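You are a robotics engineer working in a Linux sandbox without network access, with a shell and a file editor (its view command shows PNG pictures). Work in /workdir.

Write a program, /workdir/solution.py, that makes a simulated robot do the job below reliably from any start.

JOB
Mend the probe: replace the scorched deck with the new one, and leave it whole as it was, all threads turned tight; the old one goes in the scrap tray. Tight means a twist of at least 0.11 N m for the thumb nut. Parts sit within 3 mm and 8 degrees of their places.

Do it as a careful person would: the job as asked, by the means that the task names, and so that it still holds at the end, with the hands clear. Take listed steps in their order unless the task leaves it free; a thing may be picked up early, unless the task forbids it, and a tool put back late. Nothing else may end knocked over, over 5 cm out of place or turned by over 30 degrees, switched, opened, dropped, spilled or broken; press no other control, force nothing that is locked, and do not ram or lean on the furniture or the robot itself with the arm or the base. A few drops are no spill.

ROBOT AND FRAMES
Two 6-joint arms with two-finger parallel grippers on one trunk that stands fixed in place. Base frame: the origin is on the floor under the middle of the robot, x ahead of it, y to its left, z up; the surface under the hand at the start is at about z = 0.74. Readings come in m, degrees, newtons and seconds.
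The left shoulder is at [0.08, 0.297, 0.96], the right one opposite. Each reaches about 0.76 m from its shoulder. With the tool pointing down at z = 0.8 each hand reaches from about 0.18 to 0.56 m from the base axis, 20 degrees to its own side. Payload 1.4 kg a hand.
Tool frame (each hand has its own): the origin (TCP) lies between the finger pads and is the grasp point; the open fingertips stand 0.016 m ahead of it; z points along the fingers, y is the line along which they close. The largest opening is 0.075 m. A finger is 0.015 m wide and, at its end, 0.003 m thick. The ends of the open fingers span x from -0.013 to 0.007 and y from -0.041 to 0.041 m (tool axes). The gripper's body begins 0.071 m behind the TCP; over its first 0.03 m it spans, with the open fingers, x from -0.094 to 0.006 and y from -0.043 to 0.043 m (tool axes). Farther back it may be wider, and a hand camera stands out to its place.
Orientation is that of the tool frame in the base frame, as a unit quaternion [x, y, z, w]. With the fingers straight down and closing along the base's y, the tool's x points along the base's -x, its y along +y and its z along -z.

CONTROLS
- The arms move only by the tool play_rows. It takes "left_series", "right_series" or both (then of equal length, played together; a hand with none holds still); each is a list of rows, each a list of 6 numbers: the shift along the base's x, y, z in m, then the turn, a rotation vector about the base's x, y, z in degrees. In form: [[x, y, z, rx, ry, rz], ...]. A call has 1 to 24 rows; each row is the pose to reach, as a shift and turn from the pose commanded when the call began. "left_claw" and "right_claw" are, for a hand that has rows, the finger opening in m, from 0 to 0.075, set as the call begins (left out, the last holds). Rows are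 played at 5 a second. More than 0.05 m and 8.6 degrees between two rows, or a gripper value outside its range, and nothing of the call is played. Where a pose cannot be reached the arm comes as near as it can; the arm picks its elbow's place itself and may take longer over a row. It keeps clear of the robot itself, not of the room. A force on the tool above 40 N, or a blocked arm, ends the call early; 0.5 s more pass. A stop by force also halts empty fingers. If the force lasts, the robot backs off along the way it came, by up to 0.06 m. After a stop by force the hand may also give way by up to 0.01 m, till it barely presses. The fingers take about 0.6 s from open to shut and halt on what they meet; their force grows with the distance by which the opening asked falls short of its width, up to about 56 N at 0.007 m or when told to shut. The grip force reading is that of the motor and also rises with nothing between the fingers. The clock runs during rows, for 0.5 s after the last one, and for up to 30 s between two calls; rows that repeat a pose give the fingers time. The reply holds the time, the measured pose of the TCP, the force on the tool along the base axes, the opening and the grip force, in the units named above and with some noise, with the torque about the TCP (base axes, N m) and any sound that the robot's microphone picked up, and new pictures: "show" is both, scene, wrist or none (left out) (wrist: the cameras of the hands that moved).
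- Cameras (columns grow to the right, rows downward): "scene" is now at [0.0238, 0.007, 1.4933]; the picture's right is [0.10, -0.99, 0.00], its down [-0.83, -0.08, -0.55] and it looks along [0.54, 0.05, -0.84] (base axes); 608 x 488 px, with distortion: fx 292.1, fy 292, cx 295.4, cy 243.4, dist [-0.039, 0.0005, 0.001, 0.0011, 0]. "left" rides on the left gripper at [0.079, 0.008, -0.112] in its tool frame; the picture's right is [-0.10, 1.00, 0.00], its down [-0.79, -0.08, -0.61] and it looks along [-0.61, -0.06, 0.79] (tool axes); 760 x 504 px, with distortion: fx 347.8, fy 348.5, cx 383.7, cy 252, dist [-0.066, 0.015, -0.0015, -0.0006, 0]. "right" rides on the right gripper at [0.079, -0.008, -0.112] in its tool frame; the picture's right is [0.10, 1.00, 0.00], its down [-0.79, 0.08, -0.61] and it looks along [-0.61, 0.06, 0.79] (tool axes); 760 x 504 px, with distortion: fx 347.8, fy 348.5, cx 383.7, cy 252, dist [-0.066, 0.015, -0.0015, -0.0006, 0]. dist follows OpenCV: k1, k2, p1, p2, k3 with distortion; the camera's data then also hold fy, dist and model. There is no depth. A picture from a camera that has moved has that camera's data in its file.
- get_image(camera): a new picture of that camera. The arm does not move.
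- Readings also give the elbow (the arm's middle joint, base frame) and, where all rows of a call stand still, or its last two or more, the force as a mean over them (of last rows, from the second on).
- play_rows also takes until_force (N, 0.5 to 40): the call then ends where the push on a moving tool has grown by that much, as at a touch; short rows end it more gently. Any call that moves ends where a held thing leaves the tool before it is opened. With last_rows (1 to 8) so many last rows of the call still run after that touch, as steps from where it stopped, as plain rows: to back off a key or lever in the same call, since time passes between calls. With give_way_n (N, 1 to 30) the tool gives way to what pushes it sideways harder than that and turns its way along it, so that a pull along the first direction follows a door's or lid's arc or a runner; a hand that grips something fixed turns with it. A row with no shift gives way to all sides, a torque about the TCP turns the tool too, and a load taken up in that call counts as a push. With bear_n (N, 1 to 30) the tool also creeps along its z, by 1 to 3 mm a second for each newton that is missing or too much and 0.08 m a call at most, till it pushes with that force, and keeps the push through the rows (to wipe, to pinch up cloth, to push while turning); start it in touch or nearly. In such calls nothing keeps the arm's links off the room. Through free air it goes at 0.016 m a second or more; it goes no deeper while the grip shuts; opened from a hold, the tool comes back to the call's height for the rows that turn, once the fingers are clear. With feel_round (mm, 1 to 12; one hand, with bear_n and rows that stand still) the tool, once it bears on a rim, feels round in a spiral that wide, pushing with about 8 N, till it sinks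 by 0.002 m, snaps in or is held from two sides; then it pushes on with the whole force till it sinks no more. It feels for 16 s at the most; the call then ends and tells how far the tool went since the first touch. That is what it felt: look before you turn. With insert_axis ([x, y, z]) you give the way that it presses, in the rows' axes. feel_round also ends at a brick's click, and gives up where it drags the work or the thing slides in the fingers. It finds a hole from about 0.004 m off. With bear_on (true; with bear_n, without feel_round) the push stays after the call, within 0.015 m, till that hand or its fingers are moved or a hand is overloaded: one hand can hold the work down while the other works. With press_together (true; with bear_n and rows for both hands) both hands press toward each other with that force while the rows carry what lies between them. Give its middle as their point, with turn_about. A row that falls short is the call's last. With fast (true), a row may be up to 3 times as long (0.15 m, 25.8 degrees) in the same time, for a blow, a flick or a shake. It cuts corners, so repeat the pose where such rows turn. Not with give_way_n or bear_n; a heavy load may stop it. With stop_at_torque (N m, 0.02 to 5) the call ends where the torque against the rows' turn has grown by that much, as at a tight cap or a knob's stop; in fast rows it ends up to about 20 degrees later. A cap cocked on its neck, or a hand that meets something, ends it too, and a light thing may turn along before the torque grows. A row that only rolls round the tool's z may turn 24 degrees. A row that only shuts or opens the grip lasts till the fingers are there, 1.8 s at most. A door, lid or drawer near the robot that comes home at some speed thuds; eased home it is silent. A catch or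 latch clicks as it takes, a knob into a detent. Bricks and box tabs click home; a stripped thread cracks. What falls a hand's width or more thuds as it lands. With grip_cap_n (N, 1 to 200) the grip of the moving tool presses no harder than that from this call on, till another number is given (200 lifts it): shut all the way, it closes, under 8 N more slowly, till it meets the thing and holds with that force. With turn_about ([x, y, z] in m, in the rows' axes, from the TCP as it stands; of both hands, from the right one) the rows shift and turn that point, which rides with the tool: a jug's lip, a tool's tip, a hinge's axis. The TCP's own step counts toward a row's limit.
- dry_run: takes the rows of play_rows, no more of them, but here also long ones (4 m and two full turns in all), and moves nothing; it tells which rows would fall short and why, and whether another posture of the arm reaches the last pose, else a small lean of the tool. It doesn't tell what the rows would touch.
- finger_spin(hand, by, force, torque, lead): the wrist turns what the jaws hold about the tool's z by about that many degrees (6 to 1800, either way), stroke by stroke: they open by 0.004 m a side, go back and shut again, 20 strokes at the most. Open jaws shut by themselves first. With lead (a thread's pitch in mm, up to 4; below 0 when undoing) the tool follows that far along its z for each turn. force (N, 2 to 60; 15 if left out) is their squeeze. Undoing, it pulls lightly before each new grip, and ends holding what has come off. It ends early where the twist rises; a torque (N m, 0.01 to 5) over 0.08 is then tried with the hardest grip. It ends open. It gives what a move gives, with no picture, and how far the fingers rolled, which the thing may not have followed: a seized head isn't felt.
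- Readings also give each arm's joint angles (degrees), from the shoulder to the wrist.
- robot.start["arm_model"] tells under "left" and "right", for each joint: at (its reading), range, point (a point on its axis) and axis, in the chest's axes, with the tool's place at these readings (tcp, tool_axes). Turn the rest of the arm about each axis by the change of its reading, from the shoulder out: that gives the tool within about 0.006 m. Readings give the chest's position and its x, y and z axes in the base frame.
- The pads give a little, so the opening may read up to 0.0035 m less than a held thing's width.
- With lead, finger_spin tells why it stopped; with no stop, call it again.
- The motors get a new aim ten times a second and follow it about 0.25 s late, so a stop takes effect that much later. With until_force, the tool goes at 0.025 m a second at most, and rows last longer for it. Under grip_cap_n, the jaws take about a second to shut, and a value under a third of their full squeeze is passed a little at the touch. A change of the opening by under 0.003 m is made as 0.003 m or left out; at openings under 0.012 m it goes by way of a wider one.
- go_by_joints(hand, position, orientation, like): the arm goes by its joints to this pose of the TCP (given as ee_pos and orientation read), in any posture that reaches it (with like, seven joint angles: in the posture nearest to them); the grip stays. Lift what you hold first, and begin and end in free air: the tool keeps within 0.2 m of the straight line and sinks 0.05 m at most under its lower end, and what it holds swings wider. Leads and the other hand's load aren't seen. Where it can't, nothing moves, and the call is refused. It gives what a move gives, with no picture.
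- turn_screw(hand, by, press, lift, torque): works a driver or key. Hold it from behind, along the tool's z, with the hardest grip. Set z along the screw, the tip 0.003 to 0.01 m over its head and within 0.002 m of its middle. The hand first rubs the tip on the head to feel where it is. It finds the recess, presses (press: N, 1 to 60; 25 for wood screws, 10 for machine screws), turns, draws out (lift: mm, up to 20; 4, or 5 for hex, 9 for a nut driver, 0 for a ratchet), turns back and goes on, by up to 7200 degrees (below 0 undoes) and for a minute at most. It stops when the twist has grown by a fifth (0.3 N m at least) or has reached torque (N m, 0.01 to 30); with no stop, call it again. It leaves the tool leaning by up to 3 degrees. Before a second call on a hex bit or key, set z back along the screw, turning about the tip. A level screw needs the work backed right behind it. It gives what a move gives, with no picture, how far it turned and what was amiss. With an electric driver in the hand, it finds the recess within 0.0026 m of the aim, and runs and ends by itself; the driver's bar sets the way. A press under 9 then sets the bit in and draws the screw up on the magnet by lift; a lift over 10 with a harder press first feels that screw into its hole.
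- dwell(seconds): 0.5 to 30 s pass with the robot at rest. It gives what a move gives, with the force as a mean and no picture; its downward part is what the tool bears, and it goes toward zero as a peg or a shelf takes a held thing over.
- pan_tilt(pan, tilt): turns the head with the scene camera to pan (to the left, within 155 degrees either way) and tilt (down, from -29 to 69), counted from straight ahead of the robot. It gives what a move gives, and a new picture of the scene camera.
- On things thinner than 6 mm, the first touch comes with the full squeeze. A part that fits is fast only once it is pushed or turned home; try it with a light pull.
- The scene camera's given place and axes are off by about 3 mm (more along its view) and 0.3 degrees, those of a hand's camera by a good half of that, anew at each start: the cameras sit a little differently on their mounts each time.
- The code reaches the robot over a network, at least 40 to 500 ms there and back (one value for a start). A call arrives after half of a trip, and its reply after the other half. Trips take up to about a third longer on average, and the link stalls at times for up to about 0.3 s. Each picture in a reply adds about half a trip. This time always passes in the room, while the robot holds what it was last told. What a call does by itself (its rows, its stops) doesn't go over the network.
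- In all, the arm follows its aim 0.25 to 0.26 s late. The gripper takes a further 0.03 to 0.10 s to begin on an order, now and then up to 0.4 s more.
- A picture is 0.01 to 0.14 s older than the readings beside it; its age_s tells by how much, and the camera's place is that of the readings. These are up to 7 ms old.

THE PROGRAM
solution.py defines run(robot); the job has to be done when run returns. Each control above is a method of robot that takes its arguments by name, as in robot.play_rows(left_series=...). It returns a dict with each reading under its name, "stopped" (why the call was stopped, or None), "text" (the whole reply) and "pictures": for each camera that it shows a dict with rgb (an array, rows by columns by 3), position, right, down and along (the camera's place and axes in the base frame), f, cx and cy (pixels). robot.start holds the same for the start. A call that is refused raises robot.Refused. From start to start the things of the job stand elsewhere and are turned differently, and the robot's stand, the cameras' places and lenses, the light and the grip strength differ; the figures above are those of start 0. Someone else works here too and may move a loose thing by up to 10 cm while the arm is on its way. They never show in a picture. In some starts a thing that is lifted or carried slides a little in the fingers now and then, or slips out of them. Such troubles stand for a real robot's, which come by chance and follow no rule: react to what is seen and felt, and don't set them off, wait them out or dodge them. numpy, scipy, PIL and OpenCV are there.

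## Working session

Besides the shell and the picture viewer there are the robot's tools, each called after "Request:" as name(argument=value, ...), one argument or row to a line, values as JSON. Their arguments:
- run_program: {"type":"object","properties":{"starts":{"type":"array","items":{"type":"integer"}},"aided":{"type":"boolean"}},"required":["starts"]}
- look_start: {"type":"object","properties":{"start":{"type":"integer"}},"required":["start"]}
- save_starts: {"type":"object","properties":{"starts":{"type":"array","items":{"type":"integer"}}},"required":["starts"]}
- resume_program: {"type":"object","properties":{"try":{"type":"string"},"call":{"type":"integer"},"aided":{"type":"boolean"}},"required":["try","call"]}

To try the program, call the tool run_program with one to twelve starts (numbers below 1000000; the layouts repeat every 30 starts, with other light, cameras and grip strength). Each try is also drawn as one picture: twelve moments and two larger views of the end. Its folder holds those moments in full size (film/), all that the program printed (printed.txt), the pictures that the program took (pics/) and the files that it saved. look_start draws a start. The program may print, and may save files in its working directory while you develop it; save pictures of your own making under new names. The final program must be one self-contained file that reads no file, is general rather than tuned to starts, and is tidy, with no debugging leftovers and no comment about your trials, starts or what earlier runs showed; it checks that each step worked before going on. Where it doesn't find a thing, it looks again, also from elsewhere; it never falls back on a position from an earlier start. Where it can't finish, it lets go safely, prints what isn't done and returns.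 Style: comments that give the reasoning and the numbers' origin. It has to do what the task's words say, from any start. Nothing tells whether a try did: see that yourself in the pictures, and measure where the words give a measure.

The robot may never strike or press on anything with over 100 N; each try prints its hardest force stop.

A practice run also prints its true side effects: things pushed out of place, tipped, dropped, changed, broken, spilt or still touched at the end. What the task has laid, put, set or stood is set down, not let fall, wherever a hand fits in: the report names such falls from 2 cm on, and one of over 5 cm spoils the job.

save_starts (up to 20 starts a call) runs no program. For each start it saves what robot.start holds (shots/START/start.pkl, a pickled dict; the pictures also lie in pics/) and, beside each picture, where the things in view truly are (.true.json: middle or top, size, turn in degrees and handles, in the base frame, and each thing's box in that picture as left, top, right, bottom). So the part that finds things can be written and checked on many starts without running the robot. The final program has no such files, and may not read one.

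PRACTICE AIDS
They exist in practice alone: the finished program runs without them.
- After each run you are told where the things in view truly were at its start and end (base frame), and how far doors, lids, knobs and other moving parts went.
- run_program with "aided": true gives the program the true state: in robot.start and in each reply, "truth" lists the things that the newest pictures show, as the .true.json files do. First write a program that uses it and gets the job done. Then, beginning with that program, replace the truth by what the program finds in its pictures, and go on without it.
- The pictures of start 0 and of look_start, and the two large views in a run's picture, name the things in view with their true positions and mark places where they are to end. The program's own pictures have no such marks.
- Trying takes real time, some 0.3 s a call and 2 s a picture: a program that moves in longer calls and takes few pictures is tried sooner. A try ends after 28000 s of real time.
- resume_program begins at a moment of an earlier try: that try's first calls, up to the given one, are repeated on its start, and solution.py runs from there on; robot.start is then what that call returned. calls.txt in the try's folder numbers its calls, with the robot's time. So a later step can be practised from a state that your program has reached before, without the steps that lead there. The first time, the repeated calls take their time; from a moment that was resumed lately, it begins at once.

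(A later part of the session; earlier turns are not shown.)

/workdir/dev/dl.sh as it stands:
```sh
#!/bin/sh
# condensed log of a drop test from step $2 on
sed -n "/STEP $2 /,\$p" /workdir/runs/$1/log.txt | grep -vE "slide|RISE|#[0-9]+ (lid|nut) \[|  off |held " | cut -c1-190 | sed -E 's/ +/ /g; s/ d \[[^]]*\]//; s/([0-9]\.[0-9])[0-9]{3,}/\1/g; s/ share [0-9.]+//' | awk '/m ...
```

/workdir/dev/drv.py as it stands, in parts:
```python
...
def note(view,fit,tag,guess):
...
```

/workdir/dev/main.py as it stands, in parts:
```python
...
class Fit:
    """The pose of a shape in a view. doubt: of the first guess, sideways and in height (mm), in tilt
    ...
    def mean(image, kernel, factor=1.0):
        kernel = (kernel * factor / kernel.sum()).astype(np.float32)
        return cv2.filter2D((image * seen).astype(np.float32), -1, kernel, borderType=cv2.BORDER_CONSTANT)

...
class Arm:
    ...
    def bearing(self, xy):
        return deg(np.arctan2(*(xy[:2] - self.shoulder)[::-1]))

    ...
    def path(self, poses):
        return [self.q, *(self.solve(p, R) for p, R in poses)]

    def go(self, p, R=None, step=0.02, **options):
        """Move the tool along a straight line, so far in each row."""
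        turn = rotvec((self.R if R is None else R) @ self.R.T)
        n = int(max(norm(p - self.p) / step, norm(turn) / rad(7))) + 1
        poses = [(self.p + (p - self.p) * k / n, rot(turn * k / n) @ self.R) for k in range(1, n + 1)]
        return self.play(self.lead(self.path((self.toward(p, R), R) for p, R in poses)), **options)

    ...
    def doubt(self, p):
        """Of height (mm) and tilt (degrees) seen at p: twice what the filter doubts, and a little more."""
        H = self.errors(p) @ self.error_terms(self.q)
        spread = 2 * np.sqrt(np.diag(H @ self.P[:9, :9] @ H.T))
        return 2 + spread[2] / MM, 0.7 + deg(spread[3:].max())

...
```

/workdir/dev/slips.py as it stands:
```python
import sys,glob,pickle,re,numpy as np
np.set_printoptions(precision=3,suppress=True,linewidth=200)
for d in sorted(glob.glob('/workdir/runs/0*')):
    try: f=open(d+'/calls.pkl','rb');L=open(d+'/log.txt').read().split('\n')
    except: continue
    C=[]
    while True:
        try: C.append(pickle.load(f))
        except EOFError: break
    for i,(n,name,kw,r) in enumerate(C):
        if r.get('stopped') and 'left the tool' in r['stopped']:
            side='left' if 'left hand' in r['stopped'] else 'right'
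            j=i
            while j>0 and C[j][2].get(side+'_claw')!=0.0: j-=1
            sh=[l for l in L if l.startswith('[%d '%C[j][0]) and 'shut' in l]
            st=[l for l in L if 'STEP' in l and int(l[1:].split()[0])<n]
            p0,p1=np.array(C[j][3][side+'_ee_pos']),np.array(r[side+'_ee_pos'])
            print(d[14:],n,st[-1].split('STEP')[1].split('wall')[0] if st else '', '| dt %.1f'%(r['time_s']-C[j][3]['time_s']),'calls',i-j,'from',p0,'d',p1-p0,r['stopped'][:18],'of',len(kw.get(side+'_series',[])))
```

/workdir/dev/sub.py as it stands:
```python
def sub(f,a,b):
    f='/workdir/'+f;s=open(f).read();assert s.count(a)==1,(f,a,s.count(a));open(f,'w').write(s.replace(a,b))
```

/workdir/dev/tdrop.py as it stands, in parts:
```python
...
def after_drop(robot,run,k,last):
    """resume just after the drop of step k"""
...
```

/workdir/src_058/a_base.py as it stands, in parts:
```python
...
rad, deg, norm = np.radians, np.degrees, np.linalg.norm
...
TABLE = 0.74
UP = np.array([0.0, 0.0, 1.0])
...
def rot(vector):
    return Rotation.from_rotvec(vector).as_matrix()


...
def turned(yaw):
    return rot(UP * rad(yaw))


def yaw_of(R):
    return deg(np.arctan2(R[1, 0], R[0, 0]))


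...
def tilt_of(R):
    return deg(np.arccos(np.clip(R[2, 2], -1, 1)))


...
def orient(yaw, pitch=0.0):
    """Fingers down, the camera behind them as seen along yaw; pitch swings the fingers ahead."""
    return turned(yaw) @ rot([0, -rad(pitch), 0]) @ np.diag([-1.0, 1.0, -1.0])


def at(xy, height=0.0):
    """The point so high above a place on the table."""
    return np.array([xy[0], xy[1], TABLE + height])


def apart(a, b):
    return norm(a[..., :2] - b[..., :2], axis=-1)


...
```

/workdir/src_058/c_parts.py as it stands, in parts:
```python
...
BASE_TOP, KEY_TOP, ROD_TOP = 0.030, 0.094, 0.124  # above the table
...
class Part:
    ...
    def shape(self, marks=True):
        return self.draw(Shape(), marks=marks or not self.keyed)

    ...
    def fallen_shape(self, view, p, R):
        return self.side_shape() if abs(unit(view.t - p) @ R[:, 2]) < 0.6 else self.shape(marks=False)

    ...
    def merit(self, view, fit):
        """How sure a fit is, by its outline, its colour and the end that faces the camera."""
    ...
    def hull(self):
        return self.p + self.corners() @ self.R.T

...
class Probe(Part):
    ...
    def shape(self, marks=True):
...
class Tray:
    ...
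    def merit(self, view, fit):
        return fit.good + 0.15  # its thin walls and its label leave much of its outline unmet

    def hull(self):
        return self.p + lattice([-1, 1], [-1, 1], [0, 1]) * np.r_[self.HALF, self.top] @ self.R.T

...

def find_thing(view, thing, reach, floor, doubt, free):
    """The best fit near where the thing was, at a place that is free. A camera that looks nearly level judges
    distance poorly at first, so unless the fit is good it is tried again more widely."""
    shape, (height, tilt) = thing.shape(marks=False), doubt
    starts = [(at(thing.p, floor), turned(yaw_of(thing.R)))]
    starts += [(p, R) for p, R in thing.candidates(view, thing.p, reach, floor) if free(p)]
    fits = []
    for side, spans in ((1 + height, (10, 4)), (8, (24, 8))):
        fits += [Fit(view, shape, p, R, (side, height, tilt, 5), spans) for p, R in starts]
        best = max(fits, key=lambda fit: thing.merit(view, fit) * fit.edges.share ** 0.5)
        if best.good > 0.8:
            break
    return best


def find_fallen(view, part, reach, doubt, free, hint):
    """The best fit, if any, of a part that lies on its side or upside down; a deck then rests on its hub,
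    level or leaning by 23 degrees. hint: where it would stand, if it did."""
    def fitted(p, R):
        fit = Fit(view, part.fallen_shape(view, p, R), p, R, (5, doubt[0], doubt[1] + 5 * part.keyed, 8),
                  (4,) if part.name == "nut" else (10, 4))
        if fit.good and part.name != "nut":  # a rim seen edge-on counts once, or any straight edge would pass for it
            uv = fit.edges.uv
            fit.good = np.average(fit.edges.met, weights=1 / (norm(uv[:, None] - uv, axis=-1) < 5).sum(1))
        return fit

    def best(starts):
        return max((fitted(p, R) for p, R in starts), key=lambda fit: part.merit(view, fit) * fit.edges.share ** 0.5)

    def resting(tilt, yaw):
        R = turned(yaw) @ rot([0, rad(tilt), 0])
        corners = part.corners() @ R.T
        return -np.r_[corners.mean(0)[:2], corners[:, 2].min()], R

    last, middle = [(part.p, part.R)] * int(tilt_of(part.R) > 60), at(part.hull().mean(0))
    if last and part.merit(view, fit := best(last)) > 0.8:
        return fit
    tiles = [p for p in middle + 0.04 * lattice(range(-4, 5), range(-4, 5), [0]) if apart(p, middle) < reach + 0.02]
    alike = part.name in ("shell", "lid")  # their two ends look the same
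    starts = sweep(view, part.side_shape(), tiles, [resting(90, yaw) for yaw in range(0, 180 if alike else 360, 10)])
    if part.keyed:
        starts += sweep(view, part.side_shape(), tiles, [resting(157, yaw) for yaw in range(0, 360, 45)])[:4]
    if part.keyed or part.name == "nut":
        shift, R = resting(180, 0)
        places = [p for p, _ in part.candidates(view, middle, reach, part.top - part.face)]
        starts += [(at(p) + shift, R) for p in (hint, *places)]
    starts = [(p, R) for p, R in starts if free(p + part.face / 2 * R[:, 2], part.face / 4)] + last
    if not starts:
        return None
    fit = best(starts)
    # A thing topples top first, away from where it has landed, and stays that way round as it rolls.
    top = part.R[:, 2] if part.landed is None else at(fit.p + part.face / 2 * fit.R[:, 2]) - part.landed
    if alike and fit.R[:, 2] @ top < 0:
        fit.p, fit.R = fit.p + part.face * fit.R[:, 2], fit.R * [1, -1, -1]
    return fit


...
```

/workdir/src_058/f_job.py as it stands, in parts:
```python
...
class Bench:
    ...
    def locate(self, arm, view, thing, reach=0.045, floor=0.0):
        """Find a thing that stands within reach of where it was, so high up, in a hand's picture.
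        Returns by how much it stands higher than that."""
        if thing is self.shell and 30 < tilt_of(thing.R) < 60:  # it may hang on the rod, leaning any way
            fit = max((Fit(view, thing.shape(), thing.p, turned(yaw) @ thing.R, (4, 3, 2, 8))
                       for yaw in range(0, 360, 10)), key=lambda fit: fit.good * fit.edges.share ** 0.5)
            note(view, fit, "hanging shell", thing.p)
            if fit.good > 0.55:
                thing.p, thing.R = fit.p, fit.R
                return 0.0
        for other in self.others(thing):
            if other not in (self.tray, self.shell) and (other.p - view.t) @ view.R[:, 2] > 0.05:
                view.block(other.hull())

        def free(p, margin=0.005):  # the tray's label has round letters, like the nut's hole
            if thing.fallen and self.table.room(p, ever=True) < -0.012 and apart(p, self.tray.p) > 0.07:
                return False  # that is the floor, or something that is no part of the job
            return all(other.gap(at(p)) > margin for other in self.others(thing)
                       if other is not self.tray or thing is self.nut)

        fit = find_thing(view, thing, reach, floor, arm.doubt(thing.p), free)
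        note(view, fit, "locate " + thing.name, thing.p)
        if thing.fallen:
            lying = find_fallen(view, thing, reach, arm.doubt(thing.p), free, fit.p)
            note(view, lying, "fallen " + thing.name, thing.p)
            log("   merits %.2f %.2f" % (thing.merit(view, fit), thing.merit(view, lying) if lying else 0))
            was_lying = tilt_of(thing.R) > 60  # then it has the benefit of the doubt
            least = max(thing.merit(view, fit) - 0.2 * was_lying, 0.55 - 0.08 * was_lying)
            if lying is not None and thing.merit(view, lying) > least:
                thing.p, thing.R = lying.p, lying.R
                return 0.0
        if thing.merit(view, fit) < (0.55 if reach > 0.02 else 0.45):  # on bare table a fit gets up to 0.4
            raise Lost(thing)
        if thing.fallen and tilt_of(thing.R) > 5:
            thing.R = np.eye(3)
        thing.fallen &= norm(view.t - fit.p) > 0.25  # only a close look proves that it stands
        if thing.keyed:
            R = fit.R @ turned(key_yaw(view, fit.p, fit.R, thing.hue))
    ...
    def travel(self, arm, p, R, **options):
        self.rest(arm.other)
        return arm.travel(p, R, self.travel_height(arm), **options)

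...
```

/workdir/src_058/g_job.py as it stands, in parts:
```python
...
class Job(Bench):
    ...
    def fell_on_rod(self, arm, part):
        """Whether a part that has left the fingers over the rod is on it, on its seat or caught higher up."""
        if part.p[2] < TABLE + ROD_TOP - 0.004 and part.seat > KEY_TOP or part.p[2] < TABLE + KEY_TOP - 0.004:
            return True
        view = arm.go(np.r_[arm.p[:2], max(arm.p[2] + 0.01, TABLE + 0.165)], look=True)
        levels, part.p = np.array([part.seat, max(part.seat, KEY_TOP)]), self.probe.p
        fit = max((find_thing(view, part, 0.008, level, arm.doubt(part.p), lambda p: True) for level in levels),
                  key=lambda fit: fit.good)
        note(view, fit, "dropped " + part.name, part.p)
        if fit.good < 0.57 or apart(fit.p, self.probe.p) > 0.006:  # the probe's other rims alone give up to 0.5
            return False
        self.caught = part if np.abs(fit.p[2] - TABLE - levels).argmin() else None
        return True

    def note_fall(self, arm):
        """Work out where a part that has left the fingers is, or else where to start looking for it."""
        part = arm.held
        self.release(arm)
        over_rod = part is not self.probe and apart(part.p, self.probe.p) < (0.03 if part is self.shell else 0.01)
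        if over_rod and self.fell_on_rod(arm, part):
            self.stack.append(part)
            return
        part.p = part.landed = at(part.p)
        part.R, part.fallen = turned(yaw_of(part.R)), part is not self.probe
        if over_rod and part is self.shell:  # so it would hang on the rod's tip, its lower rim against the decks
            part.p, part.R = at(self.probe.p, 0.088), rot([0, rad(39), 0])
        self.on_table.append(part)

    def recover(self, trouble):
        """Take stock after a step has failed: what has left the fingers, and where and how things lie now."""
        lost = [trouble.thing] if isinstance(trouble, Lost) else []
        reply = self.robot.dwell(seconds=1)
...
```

```bash
cd /workdir && dev/dl.sh 058_start3007 10 | sed -n '/DROP/,$p' | head -40; echo; dev/dl.sh 058_start3006 7 | sed -n '/DROP/,$p' | head -40; cat dev/drv.py
```

```text
[171 384] DROP compass deck [382.14 334.72 897.27] gaps [('probe', -18), ('radio deck', -18)]
[173 389] TROUBLE dropped on purpose
[177 394] #141 locate compass deck [396.5 359. 740. ] tilt 0.0 yaw 19 good 0.00 | true err [ 5. -112. 2.] yaw 96 tilt 12
[177 394] #142 fallen compass deck NONE
   m -0.30 0.00
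[177 394] #143 locate compass deck [392. 471.2 740.5] tilt 0.2 yaw -0 good 0.61 | true err [-0. 0. 3.] yaw 77 tilt 12
[177 394] #144 fallen compass deck [386.8 470. 765.4] tilt 89.6 yaw -128 good 0.54 | true err [-5. -1. 27.] yaw -51 tilt 12
   m 0.61 0.54
[177 394] #145 keyed compass deck [392. 471.2 740.6] tilt 0.3 yaw -121 good 0.50 | true err [-0. 0. 3.] yaw -44 tilt 12
[177 394] RIGHT compass deck left 0 27 [391.98 471.2 738.62] [0. 0. 1.] cost 0.0
[178 400] #146 locate compass deck [388.1 473.3 742.1] tilt 1.1 yaw -121 good 0.51 | true err [-4. 2. 4.] yaw -44 tilt 12
[178 400] #147 fallen compass deck [389.9 474.4 756.2] tilt 167.9 yaw 44 good 0.92 | true err [-2. 3. 18.] yaw 121 tilt 12
   m 0.51 0.42
[178 400] TROUBLE the compass deck is not where it was
[181 406] #148 locate compass deck [390.8 473.4 740.4] tilt 0.2 yaw -0 good 0.69 | true err [-1. 2. 2.] yaw 77 tilt 12
[181 406] #149 fallen compass deck [388.4 474.2 764.9] tilt 80.4 yaw -154 good 0.55 | true err [-4. 3. 27.] yaw -77 tilt 12
   m 0.69 0.55
[181 406] #150 keyed compass deck [390.7 473.3 740.5] tilt 0.3 yaw -130 good 0.58 | true err [-1. 2. 2.] yaw -53 tilt 12
[181 406] RIGHT compass deck left 0 27 [390.69 473.35 738.49] [0. 0. 1.] cost 0.3
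[182 410] #151 locate compass deck [388.5 473.2 741.9] tilt 1.1 yaw -130 good 0.45 | true err [-4. 2. 4.] yaw -53 tilt 12
[182 410] #152 fallen compass deck [396.8 476. 755.3] tilt 154.2 yaw 43 good 0.39 | true err [ 5. 5. 17.] yaw 120 tilt 12
   m 0.45 0.39
[182 410] TROUBLE the compass deck is not where it was
[185 416] #153 locate compass deck [390.4 473.1 740.9] tilt 0.1 yaw -130 good 0.70 | true err [-2. 2. 3.] yaw -53 tilt 12
[185 416] #154 fallen compass deck [388.8 473.8 764.7] tilt 80.5 yaw -157 good 0.52 | true err [-3. 3. 27.] yaw -80 tilt 12
   m 0.70 0.52
[185 416] #155 keyed compass deck [390.4 473.1 740.9] tilt 0.2 yaw -130 good 0.59 | true err [-2. 2. 3.] yaw -53 tilt 12
[185 416] RIGHT compass deck left 0 27 [390.39 473.08 738.95] [0. 0. 1.] cost 0.3
[186 420] #156 locate compass deck [387.7 472.8 742.8] tilt 1.0 yaw -0 good 0.50 | true err [-4. 2. 5.] yaw 77 tilt 12
[186 420] #157 fallen compass deck [394.2 475.5 757.6] tilt 153.6 yaw 2 good 0.37 | true err [ 2. 4. 20.] yaw 79 tilt 12
   m 0.50 0.37
[186 420] TROUBLE the compass deck is not where it was
[189 426] #158 locate compass deck [390.4 472.8 740.8] tilt 0.1 yaw -0 good 0.70 | true err [-2. 2. 3.] yaw 77 tilt 12
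[189 426] #159 fallen compass deck [387.1 474.1 766.6] tilt 80.5 yaw -152 good 0.52 | true err [-5. 3. 29.] yaw -75 tilt 12
   m 0.70 0.52
[189 426] #160 keyed compass deck [390.4 472.8 740.9] tilt 0.2 yaw -130 good 0.58 | true err [-2. 2. 3.] yaw -53 tilt 12
[189 426] RIGHT compass deck left 0 27 [390.38 472.76 738.87] [0. 0. 1.] cost 0.3
[190 430] #161 locate compass deck [388.4 472.6 742.4] tilt 1.1 yaw -0 good 0.49 | true err [-4. 2. 4.] yaw 77 tilt 12
[190 430] #162 fallen compass deck [390.3 473.6 756.4] tilt 167.9 yaw 179 good 0.91 | true err [-2. 3. 18.] yaw -104 tilt 12
   m 0.49 0.41

[128 311] DROP lid [347.57 256.72 896.72] gaps [('probe', -29)]
[130 316] TROUBLE dropped on purpose
[134 321] #111 locate lid [356.9 234.4 740.4] tilt 0.1 yaw -5 good 0.42 | true err [ 11. -21. -93.] yaw 135 tilt 58
[134 321] #112 fallen lid [410.3 229.6 770.1] tilt 90.0 yaw 91 good 0.74 | true err [ 64. -25. -63.] yaw -129 tilt 58
   m 0.12 0.74
[134 321] RIGHT lid right 34.5 49 [410.41 224.58 762.63] [ 0.01 -1. -0. ] cost 7.0
[137 330] #113 locate lid [411.6 228.2 741.7] tilt 1.6 yaw 91 good 0.09 | true err [ 66. -27. -91.] yaw -129 tilt 58
[137 330] #114 fallen lid [375.3 237.5 767.3] tilt 89.5 yaw 12 good 0.54 | true err [ 29. -18. -66.] yaw 152 tilt 58
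   m -0.21 0.24
[137 330] TROUBLE the lid is not where it was
[141 342] #115 locate lid [416.2 243.4 740.1] tilt 0.0 yaw 91 good 0.61 | true err [ 70. -12. -93.] yaw -129 tilt 58
[141 342] #116 fallen lid [407.9 245.5 768. ] tilt 90.0 yaw 170 good 0.43 | true err [ 62. -9. -65.] yaw -50 tilt 58
   m 0.61 0.43
[141 342] RIGHT lid left -45 0 [416.22 243.4 737.61] [0. 0. 1.] cost 2.9
[142 345] #117 locate lid [411.8 244.1 739.7] tilt 0.0 yaw 0 good 0.13 | true err [ 66. -11. -93.] yaw 140 tilt 58
[142 345] #118 fallen lid [371. 193.4 768.6] tilt 89.9 yaw 3 good 0.00 | true err [ 25. -62. -64.] yaw 143 tilt 58
   m -0.17 -0.30
[142 345] TROUBLE the lid is not where it was
[145 351] #119 locate lid [415.1 241.7 740. ] tilt 0.0 yaw 0 good 0.57 | true err [ 69. -13. -93.] yaw 140 tilt 58
[145 351] #120 fallen lid [405.7 245. 768.4] tilt 90.0 yaw -3 good 0.38 | true err [ 60. -10. -65.] yaw 137 tilt 58
   m 0.57 0.38
[145 351] RIGHT lid left -45 0 [415.08 241.69 737.52] [0. 0. 1.] cost 2.9
[146 355] #121 locate lid [407.5 244.6 740.2] tilt 0.1 yaw -0 good 0.10 | true err [ 62. -10. -93.] yaw 140 tilt 58
[146 355] #122 fallen lid [372.1 214.8 769. ] tilt 90.0 yaw 10 good 0.00 | true err [ 26. -40. -64.] yaw 150 tilt 58
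   m -0.20 -0.30
[146 355] TROUBLE the lid is not where it was
[149 360] #123 locate lid [417.8 243.8 740.2] tilt 0.1 yaw 0 good 0.56 | true err [ 72. -11. -93.] yaw 140 tilt 58
[149 360] #124 fallen lid [408.9 255. 768.9] tilt 90.0 yaw 42 good 0.39 | true err [ 63. -0. -64.] yaw -178 tilt 58
   m 0.56 0.39
[149 360] RIGHT lid left -45 0 [417.77 243.78 737.7 ] [0. 0. 1.] cost 2.9
[150 364] #125 locate lid [405.3 241.1 739.9] tilt 0.0 yaw -0 good 0.07 | true err [ 59. -14. -93.] yaw 140 tilt 58
[150 364] #126 fallen lid [382.9 188.7 769.5] tilt 90.1 yaw -169 good 0.09 | true err [ 37. -66. -64.] yaw -29 tilt 58
   m -0.23 -0.21
[150 364] TROUBLE the lid is not where it was
[153 370] #127 locate lid [414.1 242.2 740. ] tilt 0.0 yaw 0 good 0.59 | true err [ 68. -13. -93.] yaw 140 tilt 58
[153 370] #128 fallen lid [407.1 250.3 769. ] tilt 90.0 yaw -150 good 0.34 | true err [ 61. -5. -64.] yaw -10 tilt 58
   m 0.59 0.34
[153 370] RIGHT lid left -45 0 [414.09 242.2 737.53] [0. 0. 1.] cost 2.9
[154 373] #129 locate lid [404.3 240.3 739.8] tilt 0.1 yaw -0 good 0.08 | true err [ 58. -15. -93.] yaw 140 tilt 58
[154 373] #130 fallen lid [380.8 190.2 769.5] tilt 90.7 yaw -161 good 0.00 | true err [ 35. -65. -64.] yaw -21 tilt 58
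"""dev driver: logs to files, dumps states for resuming"""
import sys,pickle,time,os,gzip,glob,traceback,numpy as np,cv2
sys.path.insert(0,'/workdir/dev')
import main as M
from main import *
np.set_printoptions(precision=2,suppress=True,linewidth=200)
class S: job=None;base=0;calls=0;t=0;T={};n=0;w0=time.time();fresh=set()
NAMES={'probe':'probe base','shell':'probe shell','lid':'probe lid','nut':'thumb nut'}
def log(*a):
    with open('log.txt','a') as f: print('[%d %.0f]'%(S.calls,S.t),*a,file=f)
def truth(*names):
    return [(t['centre'][2],t['yaw']) for n,t in S.T.items() if any(k in n for k in names) and n in S.fresh]
def draw(v,f,size=320,pad=14,tag=''):
    e=f.edges
    if e.count<12: return np.zeros((size,size,3),np.uint8)
    uv=e.uv;c=(uv.min(0)+uv.max(0))/2;h=(uv.max(0)-uv.min(0)).max()/2+pad;z=size/2/h
    A=np.array([[z,0,size/2-z*c[0]],[0,z,size/2-z*c[1]]]);im=cv2.warpAffine(np.clip((v.img/255)**.7*255,0,255).astype(np.uint8),A,(size,size),flags=cv2.INTER_CUBIC)
    for p,m in zip(uv,getattr(e,'met',np.zeros(len(uv)))): cv2.circle(im,tuple(np.round(A@np.r_[p,1]).astype(int).tolist()),1,(0,255,255) if m else (255,0,255),-1)
    cv2.putText(im,'%s %.2f'%(tag,f.good),(3,14),0,.45,(255,255,0),1);return im
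def note(view,fit,tag,guess):
    S.n+=1;os.makedirs('v',exist_ok=True)
    name=tag.split(' ',1)[-1] if ' ' in tag else 'probe';t=S.T.get(NAMES.get(name,name));tr=''
    if fit is not None and t is not None and t['name'] in S.fresh and tag!='nut':
        foot=np.r_[t['centre'][:2],t['foot_top_z'][0]];tr='| true err %s'%((fit.p-foot)*1e3).round(0)+' yaw %.0f tilt %s'%(wrap(yaw_of(fit.R)-t['yaw']),t['tilt'])
    if fit is None: log('    #%d'%S.n,tag,'NONE')
    else:
        log('    #%d'%S.n,tag,(fit.p*1e3).round(1),'d',None if guess is None else ((fit.p-guess)*1e3).round(1),'tilt %.1f yaw %.0f good %.2f share %.2f'%(tilt_of(fit.R),yaw_of(fit.R),fit.good,fit.edges.share),tr)
        cv2.imwrite('v/%03d.jpg'%S.n,draw(view,fit,tag='%d %s'%(S.n,tag))[...,::-1])
    d=dict(view.__dict__);d['img']=(S.calls,view.img[::40,::40].astype(np.uint8));d['blocked']=view.blocked>0
    d['meta']=dict(good=fit and fit.good,stack=[p.name for p in S.job.stack] if S.job else None,true=t if tr else None)
    pickle.dump((d,tag,guess,fit and (fit.p,fit.R)),gzip.open('v/%03d.pkl'%S.n,'wb',1))
def load_view(path):
    d,tag,guess,pose=pickle.load(gzip.open(path));v=View.__new__(View);v.__dict__.update(d)
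    if isinstance(v.img,tuple):
        c,small=v.img;ims=(cv2.imread(p)[...,::-1] for p in sorted(glob.glob(os.path.dirname(path)+'/../pics/*.png'),key=lambda p:abs(int(os.path.basename(p).split('_')[0])-c-1)))
        v.img=next(im for im in ims if im[::40,::40].shape==small.shape and (im[::40,::40]==small).all())
    v.img=v.img.astype(np.float32);v.blocked=v.blocked.astype(np.float32);return v,tag,guess,pose
M.log,M.note,M.truth=log,note,truth
class Robot:
    def __init__(s,robot): s._r=robot;s.start=robot.start;s.Refused=robot.Refused;s._see(robot.start)
    def _see(s,r):
        S.t=r.get('time_s',S.t)
        if r.get('pictures'): S.fresh=set()
        for t in r.get('truth',[]) if r.get('pictures') else []:
            if 'centre' in t: S.T[t['name']]=t;S.fresh.add(t['name'])
    def __getattr__(s,n):
        f=getattr(s._r,n)
        def g(**kw):
            S.calls+=1
            try: r=f(**kw)
            except s.Refused as e: log('REFUSED',n,e);raise
            s._see(r)
            ex=[l[:200] for l in r.get('text','').split('\n') if l and not l.startswith(('left','right','chest','head','time_s')) and 'picture' not in l.lower()]
            if ex and n=='play_rows' or r.get('stopped'): log('   !!',ex,r.get('stopped'))
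            with open('calls.pkl','ab') as fo: pickle.dump((S.calls,n,kw,{k:v for k,v in r.items() if k not in('pictures','text')}),fo)
            return r
        return g
def dump(job,k):
    rb=job.robot;job.robot=None;keep=[a.reply for a in job.arms]
    for a in job.arms: a.robot=a.reply=None
    os.makedirs('st',exist_ok=True);pickle.dump((job,S.calls,S.n),open('st/%d.pkl'%k,'wb'));job.robot=rb
    for a,r in zip(job.arms,keep): a.robot,a.reply=rb,r
def drive(robot,resume=None,stop=None):
    robot=Robot(robot);first=0
    if resume:
        first=resume[1];job,S.calls,S.n=pickle.load(open('/workdir/runs/%s/st/%d.pkl'%resume,'rb'));job.robot=robot
        for a in job.arms: a.robot=robot;a.read(robot.start)
    else: job=Job(robot)
    S.job=job
    try:
        for k,(task,*step) in enumerate(job.steps()):
            if k<first: continue
            if stop is not None and k>=stop: print('stopped at',k,task);return job
            dump(job,k);log('STEP',k,task,'wall %.0f'%(time.time()-S.w0))
            try: job.attempt(*step)
            except Trouble as e: print('Not done',k,task,e);break
        else: print('Done t',S.t,'wall %.0f'%(time.time()-S.w0))
        job.finish()
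    except Exception: log(traceback.format_exc());print(traceback.format_exc()[-600:])
    return job
```

```bash
cd /workdir && cat dev/thang.py; cat dev/sub.py; PYTHONPATH=dev:$PYTHONPATH python3 dev/slips.py | cut -c1-170 | tail -40; grep -h -E "dropped |hanging" runs/04[89]*/log.txt runs/05*/log.txt | grep '#' | sed -E 's/ +/ /g; s/ d \[[^]]*\]//' | cut -c1-150 | head -40
```

```text
"""practice only: lets the shell fall beside the rod's axis"""
import sys; sys.path.insert(0,'/workdir/dev')
from drv import *
import drv
def run(robot,run,cases):
    M.print=lambda *a:None
    robot=Robot(robot);job,S.calls,S.n=pickle.load(open('/workdir/runs/%s/st/8.pkl'%run,'rb'));job.robot=robot;S.job=job
    for a in job.arms: a.robot=robot;a.read(robot.start)
    job.table.__dict__.setdefault('ever',job.table.map)
    for p in (job.new,job.old,job.shell,job.lid,job.nut,job.probe,*job.decks): p.__dict__.setdefault('landed',None);p.__dict__.setdefault('seen',True)
    sh,arm=job.shell,job.worker
    try:
        for off,yaw in cases:
            job.attempt(lambda: job.take_off(sh) if sh in job.stack else job.fetch(sh,job.onto_probe(sh)))
            p=at(job.probe.p,0.135)+turned(yaw)[:,0]*off*MM
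            job.see_held(arm,job.travel(arm,*arm.holding(p,arm.bearing(p)),look=True))
            d=arm.carried()[0]-job.probe.p
            arm.hold(3,opening=0.075);arm.go(arm.p+.02*UP);arm.hold(4,opening=0.0);arm.hold(3,look=True);t=S.T['probe shell'];c=np.array(t['centre'])-np.array(S.T['probe base']['centre'])
            line='off %d yaw %d (%s) -> tilt %s d %s z %.0f'%(off,yaw,(d[:2]*1e3).round(),t['tilt'],(c[:2]*1e3).round(),t['centre'][2]*1e3-740)
            log('DROP',line)
            try: job.attempt(job.recover,Trouble('x'));r='ok'
            except Trouble as e: r='FAIL %s'%e
            print(line,r,sh in job.stack,S.T['probe shell']['tilt']);log('RESULT',r)
            if r!='ok': return
    except Exception: log(traceback.format_exc());print(traceback.format_exc()[-600:])
def sub(f,a,b):
    f='/workdir/'+f;s=open(f).read();assert s.count(a)==1,(f,a,s.count(a));open(f,'w').write(s.replace(a,b))
022_start13 215  14 put on the new deck  | dt 58.5 calls 21 from [0.353 0.286 0.757] d [-0.053  0.015  0.236] stopped in row 5 ( of 5
026_start16 189  15 put on the camera deck  | dt 3.7 calls 1 from [ 0.36  -0.201  0.757] d [-0.002 -0.003  0.159] stopped in row 6 ( of 6
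026_start16 457  22 tighten the nut  | dt 0.0 calls 0 from [ 0.348 -0.217  0.947] d [0. 0. 0.] stopped in row 4 ( of 8
027_start4 65  6 take off the nut  | dt 6.9 calls 4 from [0.316 0.178 0.875] d [-0.004 -0.111 -0.054] stopped in row 9 ( of 11
027_start6 163  10 take off the compass deck  | dt 9.9 calls 5 from [0.342 0.27  0.822] d [ 0.161  0.06  -0.047] stopped in row 16  of 16
028_start4 91  8 take off the shell  | dt 5.9 calls 3 from [0.314 0.18  0.835] d [-0.001  0.     0.069] stopped in row 6 ( of 6
028_start9 399  22 tighten the nut  | dt 1.6 calls 1 from [0.317 0.205 0.872] d [-0.     0.001  0.049] stopped in row 5 ( of 10
029_start15 104  8 take off the shell  | dt 3.8 calls 2 from [0.337 0.257 0.833] d [-0.     0.001  0.039] stopped in row 6 ( of 6
029_start17 310  18 put on the shell  | dt 3.0 calls 1 from [0.388 0.093 0.806] d [ 0.001 -0.     0.12 ] stopped in row 5 ( of 6
029_start20 75  6 take off the nut  | dt 7.4 calls 4 from [0.327 0.303 0.875] d [ 0.032 -0.086 -0.1  ] stopped in row 10  of 10
035_start28 143  6 take off the nut | dt 8.4 calls 2 from [0.372 0.083 0.76 ] d [-0.005 -0.009  0.059] stopped in row 24  of 24
036_start17 82  6 take off the nut  | dt 7.3 calls 4 from [0.31  0.169 0.874] d [ 0.001  0.1   -0.098] stopped in row 11  of 11
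036_start29 76  7 take off the lid  | dt 7.3 calls 4 from [0.347 0.32  0.86 ] d [-0.076  0.09  -0.046] stopped in row 9 ( of 11
043_start2022 292  21 tighten the nut  | dt 2.4 calls 1 from [0.365 0.307 0.871] d [0.004 0.    0.083] stopped in row 7 ( of 10
058_start3008 103  8 take off the shell  | dt 5.0 calls 2 from [0.348 0.317 0.836] d [0.002 0.    0.04 ] stopped in row 6 ( of 6
[261 571] #218 dropped new deck [331.2 244.9 771.4] tilt 0.4 yaw -48 good 0.79 share 1.00 | true err [-1. -1. 1.] yaw 90 tilt 0
[354 726] #283 dropped compass deck [327.1 243.7 804.6] tilt 0.3 yaw -48 good 0.36 share 1.00 | true err [-151. 113. 65.] yaw -88 tilt 0
[503 990] #383 dropped lid [332.4 243.3 833.3] tilt 0.3 yaw 0 good 0.74 share 1.00 | true err [-79. 1. 93.] yaw 149 tilt 0
[135 307] #103 dropped shell [347.2 231.1 770. ] tilt 0.2 yaw 0 good 0.71 share 1.00 | true err [-1. 0. 0.] yaw 59 tilt 0
[152 338] #117 dropped shell [349.6 230.1 769.6] tilt 0.5 yaw 1 good 0.72 share 1.00 | true err [-0. 0. -0.] yaw 58 tilt 0
[169 369] #131 dropped shell [343. 230.5 769.4] tilt 1.0 yaw 1 good 0.40 share 1.00 | true err [ 20. 5. -35.] yaw 62 tilt 39
[135 308] #103 dropped shell [340.6 229.9 769.8] tilt 1.0 yaw -0 good 0.51 share 1.00 | true err [ 17. 5. -34.] yaw 60 tilt 38
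[135 307] #103 dropped shell [340.9 229.8 768.3] tilt 0.5 yaw -0 good 0.49 share 1.00 | true err [ 18. 2. -36.] yaw 67 tilt 38
[135 308] #103 dropped shell [348.3 230.5 768.3] tilt 0.4 yaw -0 good 0.39 share 1.00 | true err [2037. -281. 775.] yaw -7 tilt 90
[136 310] #104 hanging shell [350.2 230.4 818.8] tilt 38.6 yaw 176 good 0.40 share 1.00 | true err [2042. -280. 824.] yaw 169 tilt 90
[136 310] #107 hanging shell [348.2 232.6 827.4] tilt 38.9 yaw -166 good 0.26 share 0.22 | true err [2040. -277. 832.] yaw -173 tilt 90
[144 334] #123 hanging shell [349.1 228.4 820.4] tilt 39.4 yaw -114 good 0.34 share 1.00 
[144 334] #126 hanging shell [349.6 229.5 828.3] tilt 39.0 yaw -95 good 0.20 share 0.25 
[135 308] #103 dropped shell [348.5 229.9 768.4] tilt 1.1 yaw -0 good 0.41 share 1.00 | true err [ -473. -1188. 780.] yaw -76 tilt 90
[136 310] #104 hanging shell [349.5 231.3 819.2] tilt 36.5 yaw 179 good 0.45 share 1.00 | true err [ -472. -1187. 831.] yaw 103 tilt 90
[136 310] #107 hanging shell [348.9 232.7 828.1] tilt 38.6 yaw -166 good 0.28 share 0.22 | true err [ -473. -1185. 840.] yaw 118 tilt 90
[144 334] #123 hanging shell [342.6 225.5 828.9] tilt 39.3 yaw -174 good 0.37 share 0.88 
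[144 334] #126 hanging shell [348. 229.4 828.1] tilt 39.2 yaw -92 good 0.20 share 0.25 
[154 365] #146 hanging shell [349.4 233.1 820.2] tilt 38.4 yaw 120 good 0.34 share 1.00 
[154 365] #149 hanging shell [343.3 232.9 828. ] tilt 40.1 yaw 150 good 0.31 share 0.34 
[164 400] #169 hanging shell [349.4 231.3 819. ] tilt 39.3 yaw 179 good 0.41 share 1.00 
[164 400] #172 hanging shell [348.3 232.4 827.8] tilt 38.9 yaw -166 good 0.20 share 0.21 
[173 427] #192 hanging shell [343.4 224.7 828.4] tilt 38.8 yaw -156 good 0.34 share 0.96 
[173 427] #195 hanging shell [344.2 229.4 826.9] tilt 40.4 yaw 172 good 0.27 share 0.27 
[183 459] #215 hanging shell [350.1 231.4 818.3] tilt 35.2 yaw 96 good 0.36 share 1.00 
[183 459] #218 hanging shell [345.1 231.3 827.5] tilt 39.8 yaw 152 good 0.22 share 0.34 
[136 309] #103 dropped shell [344.4 226.3 770.4] tilt 0.9 yaw -2 good 0.39 share 1.00 | true err [ 3. 20. -32.] yaw 54 tilt 38
[137 311] #104 hanging shell [347.9 227.5 827.6] tilt 38.3 yaw -107 good 0.70 share 0.78 | true err [ 7. 22. 26.] yaw -51 tilt 38
[139 319] #105 hanging shell [347.1 226.4 829.1] tilt 38.2 yaw -107 good 0.72 share 1.00 | true err [ 6. 20. 27.] yaw -51 tilt 38
[140 322] #106 hanging shell [347. 225.6 829. ] tilt 38.2 yaw -107 good 0.71 share 1.00 | true err [ 6. 20. 27.] yaw -51 tilt 38
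[142 326] #107 hanging shell [346.8 225.9 828.7] tilt 38.2 yaw -107 good 0.67 share 0.96 | true err [ 6. 20. 27.] yaw -51 tilt 38
[164 370] #117 dropped shell [348.6 230.8 767.5] tilt 0.8 yaw -12 good 0.45 share 1.00 | true err [-26. 4. -35.] yaw -57 tilt 38
[165 372] #118 hanging shell [352.2 230.3 828.3] tilt 39.7 yaw -8 good 0.81 share 1.00 | true err [-23. 3. 26.] yaw -53 tilt 38
[167 376] #119 hanging shell [353.2 230.6 827.4] tilt 38.5 yaw -8 good 0.68 share 1.00 | true err [-22. 4. 25.] yaw -53 tilt 38
[168 379] #120 hanging shell [353.3 231. 827.4] tilt 38.5 yaw -6 good 0.70 share 1.00 | true err [-22. 4. 25.] yaw -51 tilt 38
[171 385] #121 hanging shell [353.4 231.1 827.1] tilt 38.5 yaw -6 good 0.69 share 1.00 | true err [-22. 4. 25.] yaw -51 tilt 38
[192 428] #131 dropped shell [348.4 231.4 768.2] tilt 0.1 yaw -9 good 0.43 share 1.00 | true err [ 968. -1272. 768.] yaw 136 tilt 90
[193 430] #132 hanging shell [353.5 228.6 826.2] tilt 41.8 yaw 177 good 0.36 share 1.00 | true err [ 974. -1274. 826.] yaw -38 tilt 90
[193 430] #135 hanging shell [348.4 232.8 827.3] tilt 39.0 yaw -166 good 0.25 share 0.22 | true err [ 968. -1270. 827.] yaw -21 tilt 90
[201 454] #151 hanging shell [344. 227.2 824.8] tilt 38.5 yaw -121 good 0.31 share 1.00 
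```

```bash
cd /workdir && PYTHONPATH=dev:$PYTHONPATH python3 - <<'E'
from sub import sub
sub('src/c_parts.py','''def find_fallen(view, part, reach, doubt, free, hint):
    """The best fit, if any, of a part that lies on its side or upside down; a deck then rests on its hub,
    level or leaning by 23 degrees. hint: where it would stand, if it did."""
    def fitted(p, R):
        fit = Fit(view, part.fallen_shape(view, p, R), p, R, (5, doubt[0], doubt[1] + 5 * part.keyed, 8),
                  (4,) if part.name == "nut" else (10, 4))
''','''def find_fallen(view, part, reach, doubt, free, standing):
    """The best fit, if any, of a part that leans on something, or lies on its side or upside down; a deck then
    rests on its hub, level or leaning by 23 degrees. standing: the best fit of it upright."""
    def fitted(p, R, height=doubt[0], tilt=doubt[1] + 5 * part.keyed):
        fit = Fit(view, part.fallen_shape(view, p, R), p, R, (5, height, tilt, 8),
                  (4,) if part.name == "nut" else (10, 4))
''')
sub('src/c_parts.py','''    def best(starts):
        return max((fitted(p, R) for p, R in starts), key=lambda fit: part.merit(view, fit) * fit.edges.share ** 0.5)

    def resting(tilt, yaw):
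        R = turned(yaw) @ rot([0, rad(tilt), 0])
        corners = part.corners() @ R.T
        return -np.r_[corners.mean(0)[:2], corners[:, 2].min()], R

    last, middle = [(part.p, part.R)] * int(tilt_of(part.R) > 60), at(part.hull().mean(0))
    if last and part.merit(view, fit := best(last)) > 0.8:
        return fit
''','''    def resting(tilt, yaw):
        R = tipped(yaw, tilt)
        corners = part.corners() @ R.T
        return -np.r_[corners.mean(0)[:2], corners[:, 2].min()], R

    fits, middle = [fitted(part.p, part.R)] if tilt_of(part.R) > 5 else [], at(part.hull().mean(0))
    if fits and part.merit(view, fits[0]) > 0.8:
        return fits[0]
''')
sub('src/c_parts.py','''        starts += [(at(p) + shift, R) for p in (hint, *places)]
    starts = [(p, R) for p, R in starts if free(p + part.face / 2 * R[:, 2], part.face / 4)] + last
    if not starts:
        return None
    fit = best(starts)
    # A thing topples top first, away from where it has landed, and stays that way round as it rolls.
    top = part.R[:, 2] if part.landed is None else at(fit.p + part.face / 2 * fit.R[:, 2]) - part.landed
    if alike and fit.R[:, 2] @ top < 0:
        fit.p, fit.R = fit.p + part.face * fit.R[:, 2], fit.R * [1, -1, -1]
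    return fit
''','''        starts += [(at(p) + shift, R) for p in (standing.p, *places)]
    fits += [fitted(p, R) for p, R in starts if free(p + part.face / 2 * R[:, 2], part.face / 4)]
    if not fits:
        return None
    if part.name != "nut":  # the nut is too small to show a lean
        for level in (standing, surest(view, part, fits)):
            fits.append(fitted(level.p + 0.004 * UP, level.R, 6, 15))
            fits[-1].good -= 0.15  # with that much freedom any fit gets better
    fit = surest(view, part, fits)
    # A thing topples top first, away from where it has landed, and stays that way round as it rolls.
    top = part.R[:, 2] if part.landed is None else at(fit.p + part.face / 2 * fit.R[:, 2]) - part.landed
    if alike and tilt_of(fit.R) > 45 and fit.R[:, 2] @ top < 0:
        fit.p, fit.R = fit.p + part.face * fit.R[:, 2], fit.R * [1, -1, -1]
    return fit


def find_hanging(view, part, p):
    """The fit, if any, of a part that hangs on the tip of the rod at p, tipped any way until its rim meets
    the stack. The shell hangs by its wall, which makes 39 degrees; the others hang by their holes."""
    if part.name == "shell":
        starts = [(at(p, 0.088), tipped(yaw, 39), (4, 3, 2, 8)) for yaw in range(0, 360, 10)]
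    else:
        starts = [(at(p, ROD_TOP - 0.003), tipped(yaw, tilt), (4, 3, 10, 15))
                  for yaw in range(0, 360, 30) for tilt in (20, 55)]
    fit = surest(view, part, [Fit(view, part.shape(marks=False), *start) for start in starts])
    note(view, fit, "hanging " + part.name, p)
    return fit if part.merit(view, fit) > 0.55 and fit.edges.share > 0.5 else None  # the probe alone gives up to 0.45
''')
sub('src/c_parts.py','''def find_thing(view, thing, reach, floor, doubt, free):
''','''def surest(view, thing, fits):
    """The best of these fits; one that is mostly hidden counts less."""
    return max(fits, key=lambda fit: thing.merit(view, fit) * fit.edges.share ** 0.5)


def find_thing(view, thing, reach, floor, doubt, free):
''')
sub('src/c_parts.py','''        best = max(fits, key=lambda fit: thing.merit(view, fit) * fit.edges.share ** 0.5)
''','''        best = surest(view, thing, fits)
''')
sub('src/a_base.py','''def yaw_of(R):''','''def tipped(yaw, tilt):
    """An upright thing tipped so far over, toward this yaw."""
    return turned(yaw) @ rot([0, rad(tilt), 0])


def yaw_of(R):''')
sub('src/a_base.py','''turned(yaw) @ rot([0, -rad(pitch), 0]) @ np.diag''','''tipped(yaw, -pitch) @ np.diag''')
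sub('src/f_job.py','''        if thing is self.shell and 30 < tilt_of(thing.R) < 60:  # it may hang on the rod, leaning any way
            fit = max((Fit(view, thing.shape(), thing.p, turned(yaw) @ thing.R, (4, 3, 2, 8))
                       for yaw in range(0, 360, 10)), key=lambda fit: fit.good * fit.edges.share ** 0.5)
            note(view, fit, "hanging shell", thing.p)
            if fit.good > 0.55:
                thing.p, thing.R = fit.p, fit.R
                return 0.0
''','''        may_hang = thing.fallen and self.nut not in [thing, *self.stack] and apart(thing.p, self.probe.p) < 0.15
        hanging = find_hanging(view, thing, self.probe.p) if may_hang else None
''')
sub('src/f_job.py','''            lying = find_fallen(view, thing, reach, arm.doubt(thing.p), free, fit.p)
            note(view, lying, "fallen " + thing.name, thing.p)
            log("   merits %.2f %.2f" % (thing.merit(view, fit), thing.merit(view, lying) if lying else 0))
            was_lying = tilt_of(thing.R) > 60  # then it has the benefit of the doubt
            least = max(thing.merit(view, fit) - 0.2 * was_lying, 0.55 - 0.08 * was_lying)
            if lying is not None and thing.merit(view, lying) > least:
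''','''            lying = find_fallen(view, thing, reach, arm.doubt(thing.p), free, fit)
            note(view, lying, "fallen " + thing.name, thing.p)
            log("   merits %.2f %.2f %.2f" % tuple(thing.merit(view, f) if f else 0 for f in (fit, lying, hanging)))
            lying = surest(view, thing, [lying, hanging]) if lying and hanging else lying or hanging
            was_lying = tilt_of(thing.R) > 60  # then it has the benefit of the doubt
            least = max(thing.merit(view, fit) - 0.2 * was_lying, 0.55 - 0.08 * was_lying)
            if lying and tilt_of(lying.R) > 5 and thing.merit(view, lying) > least:
''')
sub('src/g_job.py','''        """Whether a part that has left the fingers over the rod is on it, on its seat or caught higher up."""
        if part.p[2] < TABLE + ROD_TOP - 0.004 and part.seat > KEY_TOP or part.p[2] < TABLE + KEY_TOP - 0.004:
            return True
        view = arm.go(np.r_[arm.p[:2], max(arm.p[2] + 0.01, TABLE + 0.165)], look=True)
        levels, part.p = np.array([part.seat, max(part.seat, KEY_TOP)]), self.probe.p
        fit = max((find_thing(view, part, 0.008, level, arm.doubt(part.p), lambda p: True) for level in levels),
                  key=lambda fit: fit.good)
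        note(view, fit, "dropped " + part.name, part.p)
        if fit.good < 0.57 or apart(fit.p, self.probe.p) > 0.006:  # the probe's other rims alone give up to 0.5
            return False
        self.caught = part if np.abs(fit.p[2] - TABLE - levels).argmin() else None
        return True
''','''        """Whether a part that has left the fingers is on the rod: on its seat, or caught on the key rod."""
        p = self.probe.p
        if apart(part.p, p) < 0.01 and part.p[2] < TABLE + (ROD_TOP if part.seat > KEY_TOP else KEY_TOP) - 0.004:
            return True
        if apart(part.p, p) > 0.08 or self.nut in self.stack:  # the arm goes on by up to 0.08 m before it stops
            return False
        view = arm.travel(at(p, 0.18), orient(arm.bearing(p)), TABLE + 0.19, opening=0.075, look=True)
        for level in sorted({part.seat, max(part.seat, KEY_TOP)}):
            fit = Fit(view, part.shape(marks=False), at(p, level), np.eye(3), (2, *arm.doubt(p), 5))
            note(view, fit, "dropped " + part.name, at(p, level))
            log("   merit %.2f" % part.merit(view, fit))
            if part.merit(view, fit) > 0.58 and norm(fit.p - at(p, level)) < 0.005:  # the probe alone gives up to 0.5
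                self.caught = part if level > part.seat else None
                return True
        return False
''')
sub('src/g_job.py','''        over_rod = part is not self.probe and apart(part.p, self.probe.p) < (0.03 if part is self.shell else 0.01)
        if over_rod and self.fell_on_rod(arm, part):
            self.stack.append(part)
            return
        part.p = part.landed = at(part.p)
        part.R, part.fallen = turned(yaw_of(part.R)), part is not self.probe
        if over_rod and part is self.shell:  # so it would hang on the rod's tip, its lower rim against the decks
            part.p, part.R = at(self.probe.p, 0.088), rot([0, rad(39), 0])
        self.on_table.append(part)
''','''        part.R, part.fallen = turned(yaw_of(part.R)), part is not self.probe
        if part.fallen and self.fell_on_rod(arm, part):
            part.fallen = False
            self.stack.append(part)
        else:
            part.p = part.landed = at(part.p)
            self.on_table.append(part)
''')
E
./build.sh; sed -i 's/printf "   m %s %s\\n", \$4,\$5/printf "   m %s %s %s\\n", $4,$5,$6/' dev/dl.sh; python3 -c "
import sys; sys.path.insert(0,'dev'); import drv"; cat runs/058_start3006/calls.txt | sed -n '126,133p' | cut -c1-150; ls runs/058_start3006/st
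```

```text
126 308.8 s play_rows
127 309.9 s play_rows
128 310.7 s play_rows
129 311.9 s play_rows
130 315.7 s play_rows
131 317.3 s dwell
132 318.4 s play_rows
133 319.2 s go_by_joints
0.pkl
1.pkl
2.pkl
3.pkl
4.pkl
5.pkl
6.pkl
7.pkl
```

```bash
cd /workdir && cat > solution.py <<'E'
import sys,os; sys.path.insert(0,'/workdir/dev'); import tdrop
def run(robot):
    n=int(os.getcwd().split('start')[-1][:4])
    tdrop.after_drop(robot,'058_start%d'%n,{3006:7,3007:10,3008:8,3009:10}[n],0)
E
```

```text
(no output)
```

Request:
resume_program(
  try="058_start3006",
  call=130,
  aided=true,
)

```text
start 3006: the program ran to its end; ended at 352 s after 21 calls; force stops 0; side effects: none; picture: runs/059_start3006/film.png
truly, at the start (base frame, m): probe base middle [0.56, 0.239, 0.802], turned -124.0 degrees; new deck middle [0.502, 0.103, 0.749], turned 161.0 degrees; camera deck middle [0.56, 0.239, 0.797], turned -124.0 degrees; compass deck middle [0.56, 0.239, 0.815], turned -124.0 degrees; radio deck middle [0.56, 0.239, 0.833], turned -124.0 degrees; probe shell middle [0.56, 0.239, 0.806], turned -124.0 degrees; probe lid middle [0.56, 0.239, 0.847], turned -124.0 degrees; thumb nut middle [0.56, 0.239, 0.859], turned -124.0 degrees; scorched deck middle [0.56, 0.239, 0.779], turned -124.0 degrees; scrap tray top [0.467, -0.021, 0.744], turned -148.0 degrees; scrap tray middle [0.467, -0.021, 0.752], turned -148.0 degrees; main spar middle [0.59, 0.447, 0.759], turned 0.0 degrees; rear spar middle [0.59, 0.483, 0.758], turned 0.0 degrees; servo rib middle [0.518, 0.544, 0.761], turned -90.0 degrees; spar rest middle [0.59, 0.465, 0.747], turned 0.0 degrees; wing rib middle [0.517, 0.597, 0.76], turned -90.0 degrees
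truly, at the end (base frame, m): probe base middle [0.348, 0.262, 0.802], turned -120.0 degrees; new deck middle [0.451, 0.12, 0.749], turned 137.0 degrees; camera deck middle [0.348, 0.262, 0.797], turned -120.0 degrees; compass deck middle [0.348, 0.262, 0.815], turned -120.0 degrees; radio deck middle [0.348, 0.262, 0.833], turned -121.0 degrees; probe shell middle [0.348, 0.262, 0.806], turned -120.0 degrees; probe lid middle [0.274, 0.38, 0.745], turned -169.0 degrees; thumb nut middle [0.259, 0.11, 0.747], turned 3.0 degrees; scorched deck middle [0.348, 0.262, 0.779], turned -120.0 degrees; scrap tray top [0.467, -0.021, 0.744], turned -148.0 degrees; servo rib middle [0.518, 0.544, 0.761], turned -90.0 degrees; main spar middle [0.59, 0.447, 0.759], turned 0.0 degrees; rear spar middle [0.59, 0.483, 0.758], turned 0.0 degrees; wing rib middle [0.517, 0.597, 0.76], turned -90.0 degrees; spar rest middle [0.59, 0.465, 0.747], turned 0.0 degrees; rib holder middle [0.522, 0.605, 0.748], turned -90.0 degrees
recovered lid [0.27 0.38 0.74] False []
```

Request:
resume_program(
  try="058_start3007",
  call=173,
  aided=true,
)

```text
start 3007: the program ran to its end; ended at 420 s after 17 calls; force stops 0; side effects: none; picture: runs/060_start3007/film.png
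truly, at the start (base frame, m): probe base middle [0.454, 0.276, 0.802], turned -84.0 degrees; new deck middle [0.362, 0.147, 0.749], turned -118.0 degrees; camera deck middle [0.455, 0.276, 0.797], turned -84.0 degrees; compass deck middle [0.454, 0.276, 0.815], turned -84.0 degrees; radio deck middle [0.454, 0.276, 0.833], turned -84.0 degrees; probe shell middle [0.454, 0.276, 0.806], turned -84.0 degrees; probe lid middle [0.455, 0.276, 0.847], turned -84.0 degrees; thumb nut middle [0.454, 0.276, 0.859], turned -84.0 degrees; scorched deck middle [0.455, 0.276, 0.779], turned -84.0 degrees; scrap tray top [0.55, 0.06, 0.744], turned -90.0 degrees; scrap tray middle [0.55, 0.06, 0.752], turned -90.0 degrees; main spar middle [0.54, 0.547, 0.759], turned 0.0 degrees; rear spar middle [0.54, 0.583, 0.758], turned 0.0 degrees; spar rest middle [0.54, 0.565, 0.747], turned 0.0 degrees; servo rib middle [0.468, 0.644, 0.761], turned -90.0 degrees; wing rib middle [0.467, 0.697, 0.76], turned -90.0 degrees
truly, at the end (base frame, m): probe base middle [0.364, 0.305, 0.802], turned -79.0 degrees; new deck middle [0.362, 0.147, 0.749], turned -118.0 degrees; camera deck middle [0.363, 0.305, 0.797], turned -82.0 degrees; compass deck middle [0.514, 0.453, 0.749], turned -93.0 degrees; radio deck middle [0.407, 0.363, 0.749], turned -75.0 degrees; probe shell middle [0.523, 0.26, 0.776], turned -132.0 degrees; probe lid middle [0.35, 0.439, 0.745], turned -53.0 degrees; thumb nut middle [0.316, 0.385, 0.747], turned -137.0 degrees; scorched deck middle [0.363, 0.305, 0.779], turned -79.0 degrees; scrap tray top [0.55, 0.06, 0.744], turned -90.0 degrees; main spar middle [0.54, 0.547, 0.759], turned 0.0 degrees; spar rest middle [0.54, 0.565, 0.747], turned 0.0 degrees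; rear spar middle [0.54, 0.583, 0.758], turned 0.0 degrees; servo rib middle [0.468, 0.644, 0.761], turned -90.0 degrees; wing rib middle [0.467, 0.697, 0.76], turned -90.0 degrees; rib holder middle [0.472, 0.705, 0.748], turned -90.0 degrees
recovered compass deck [0.51 0.46 0.74] False []
```

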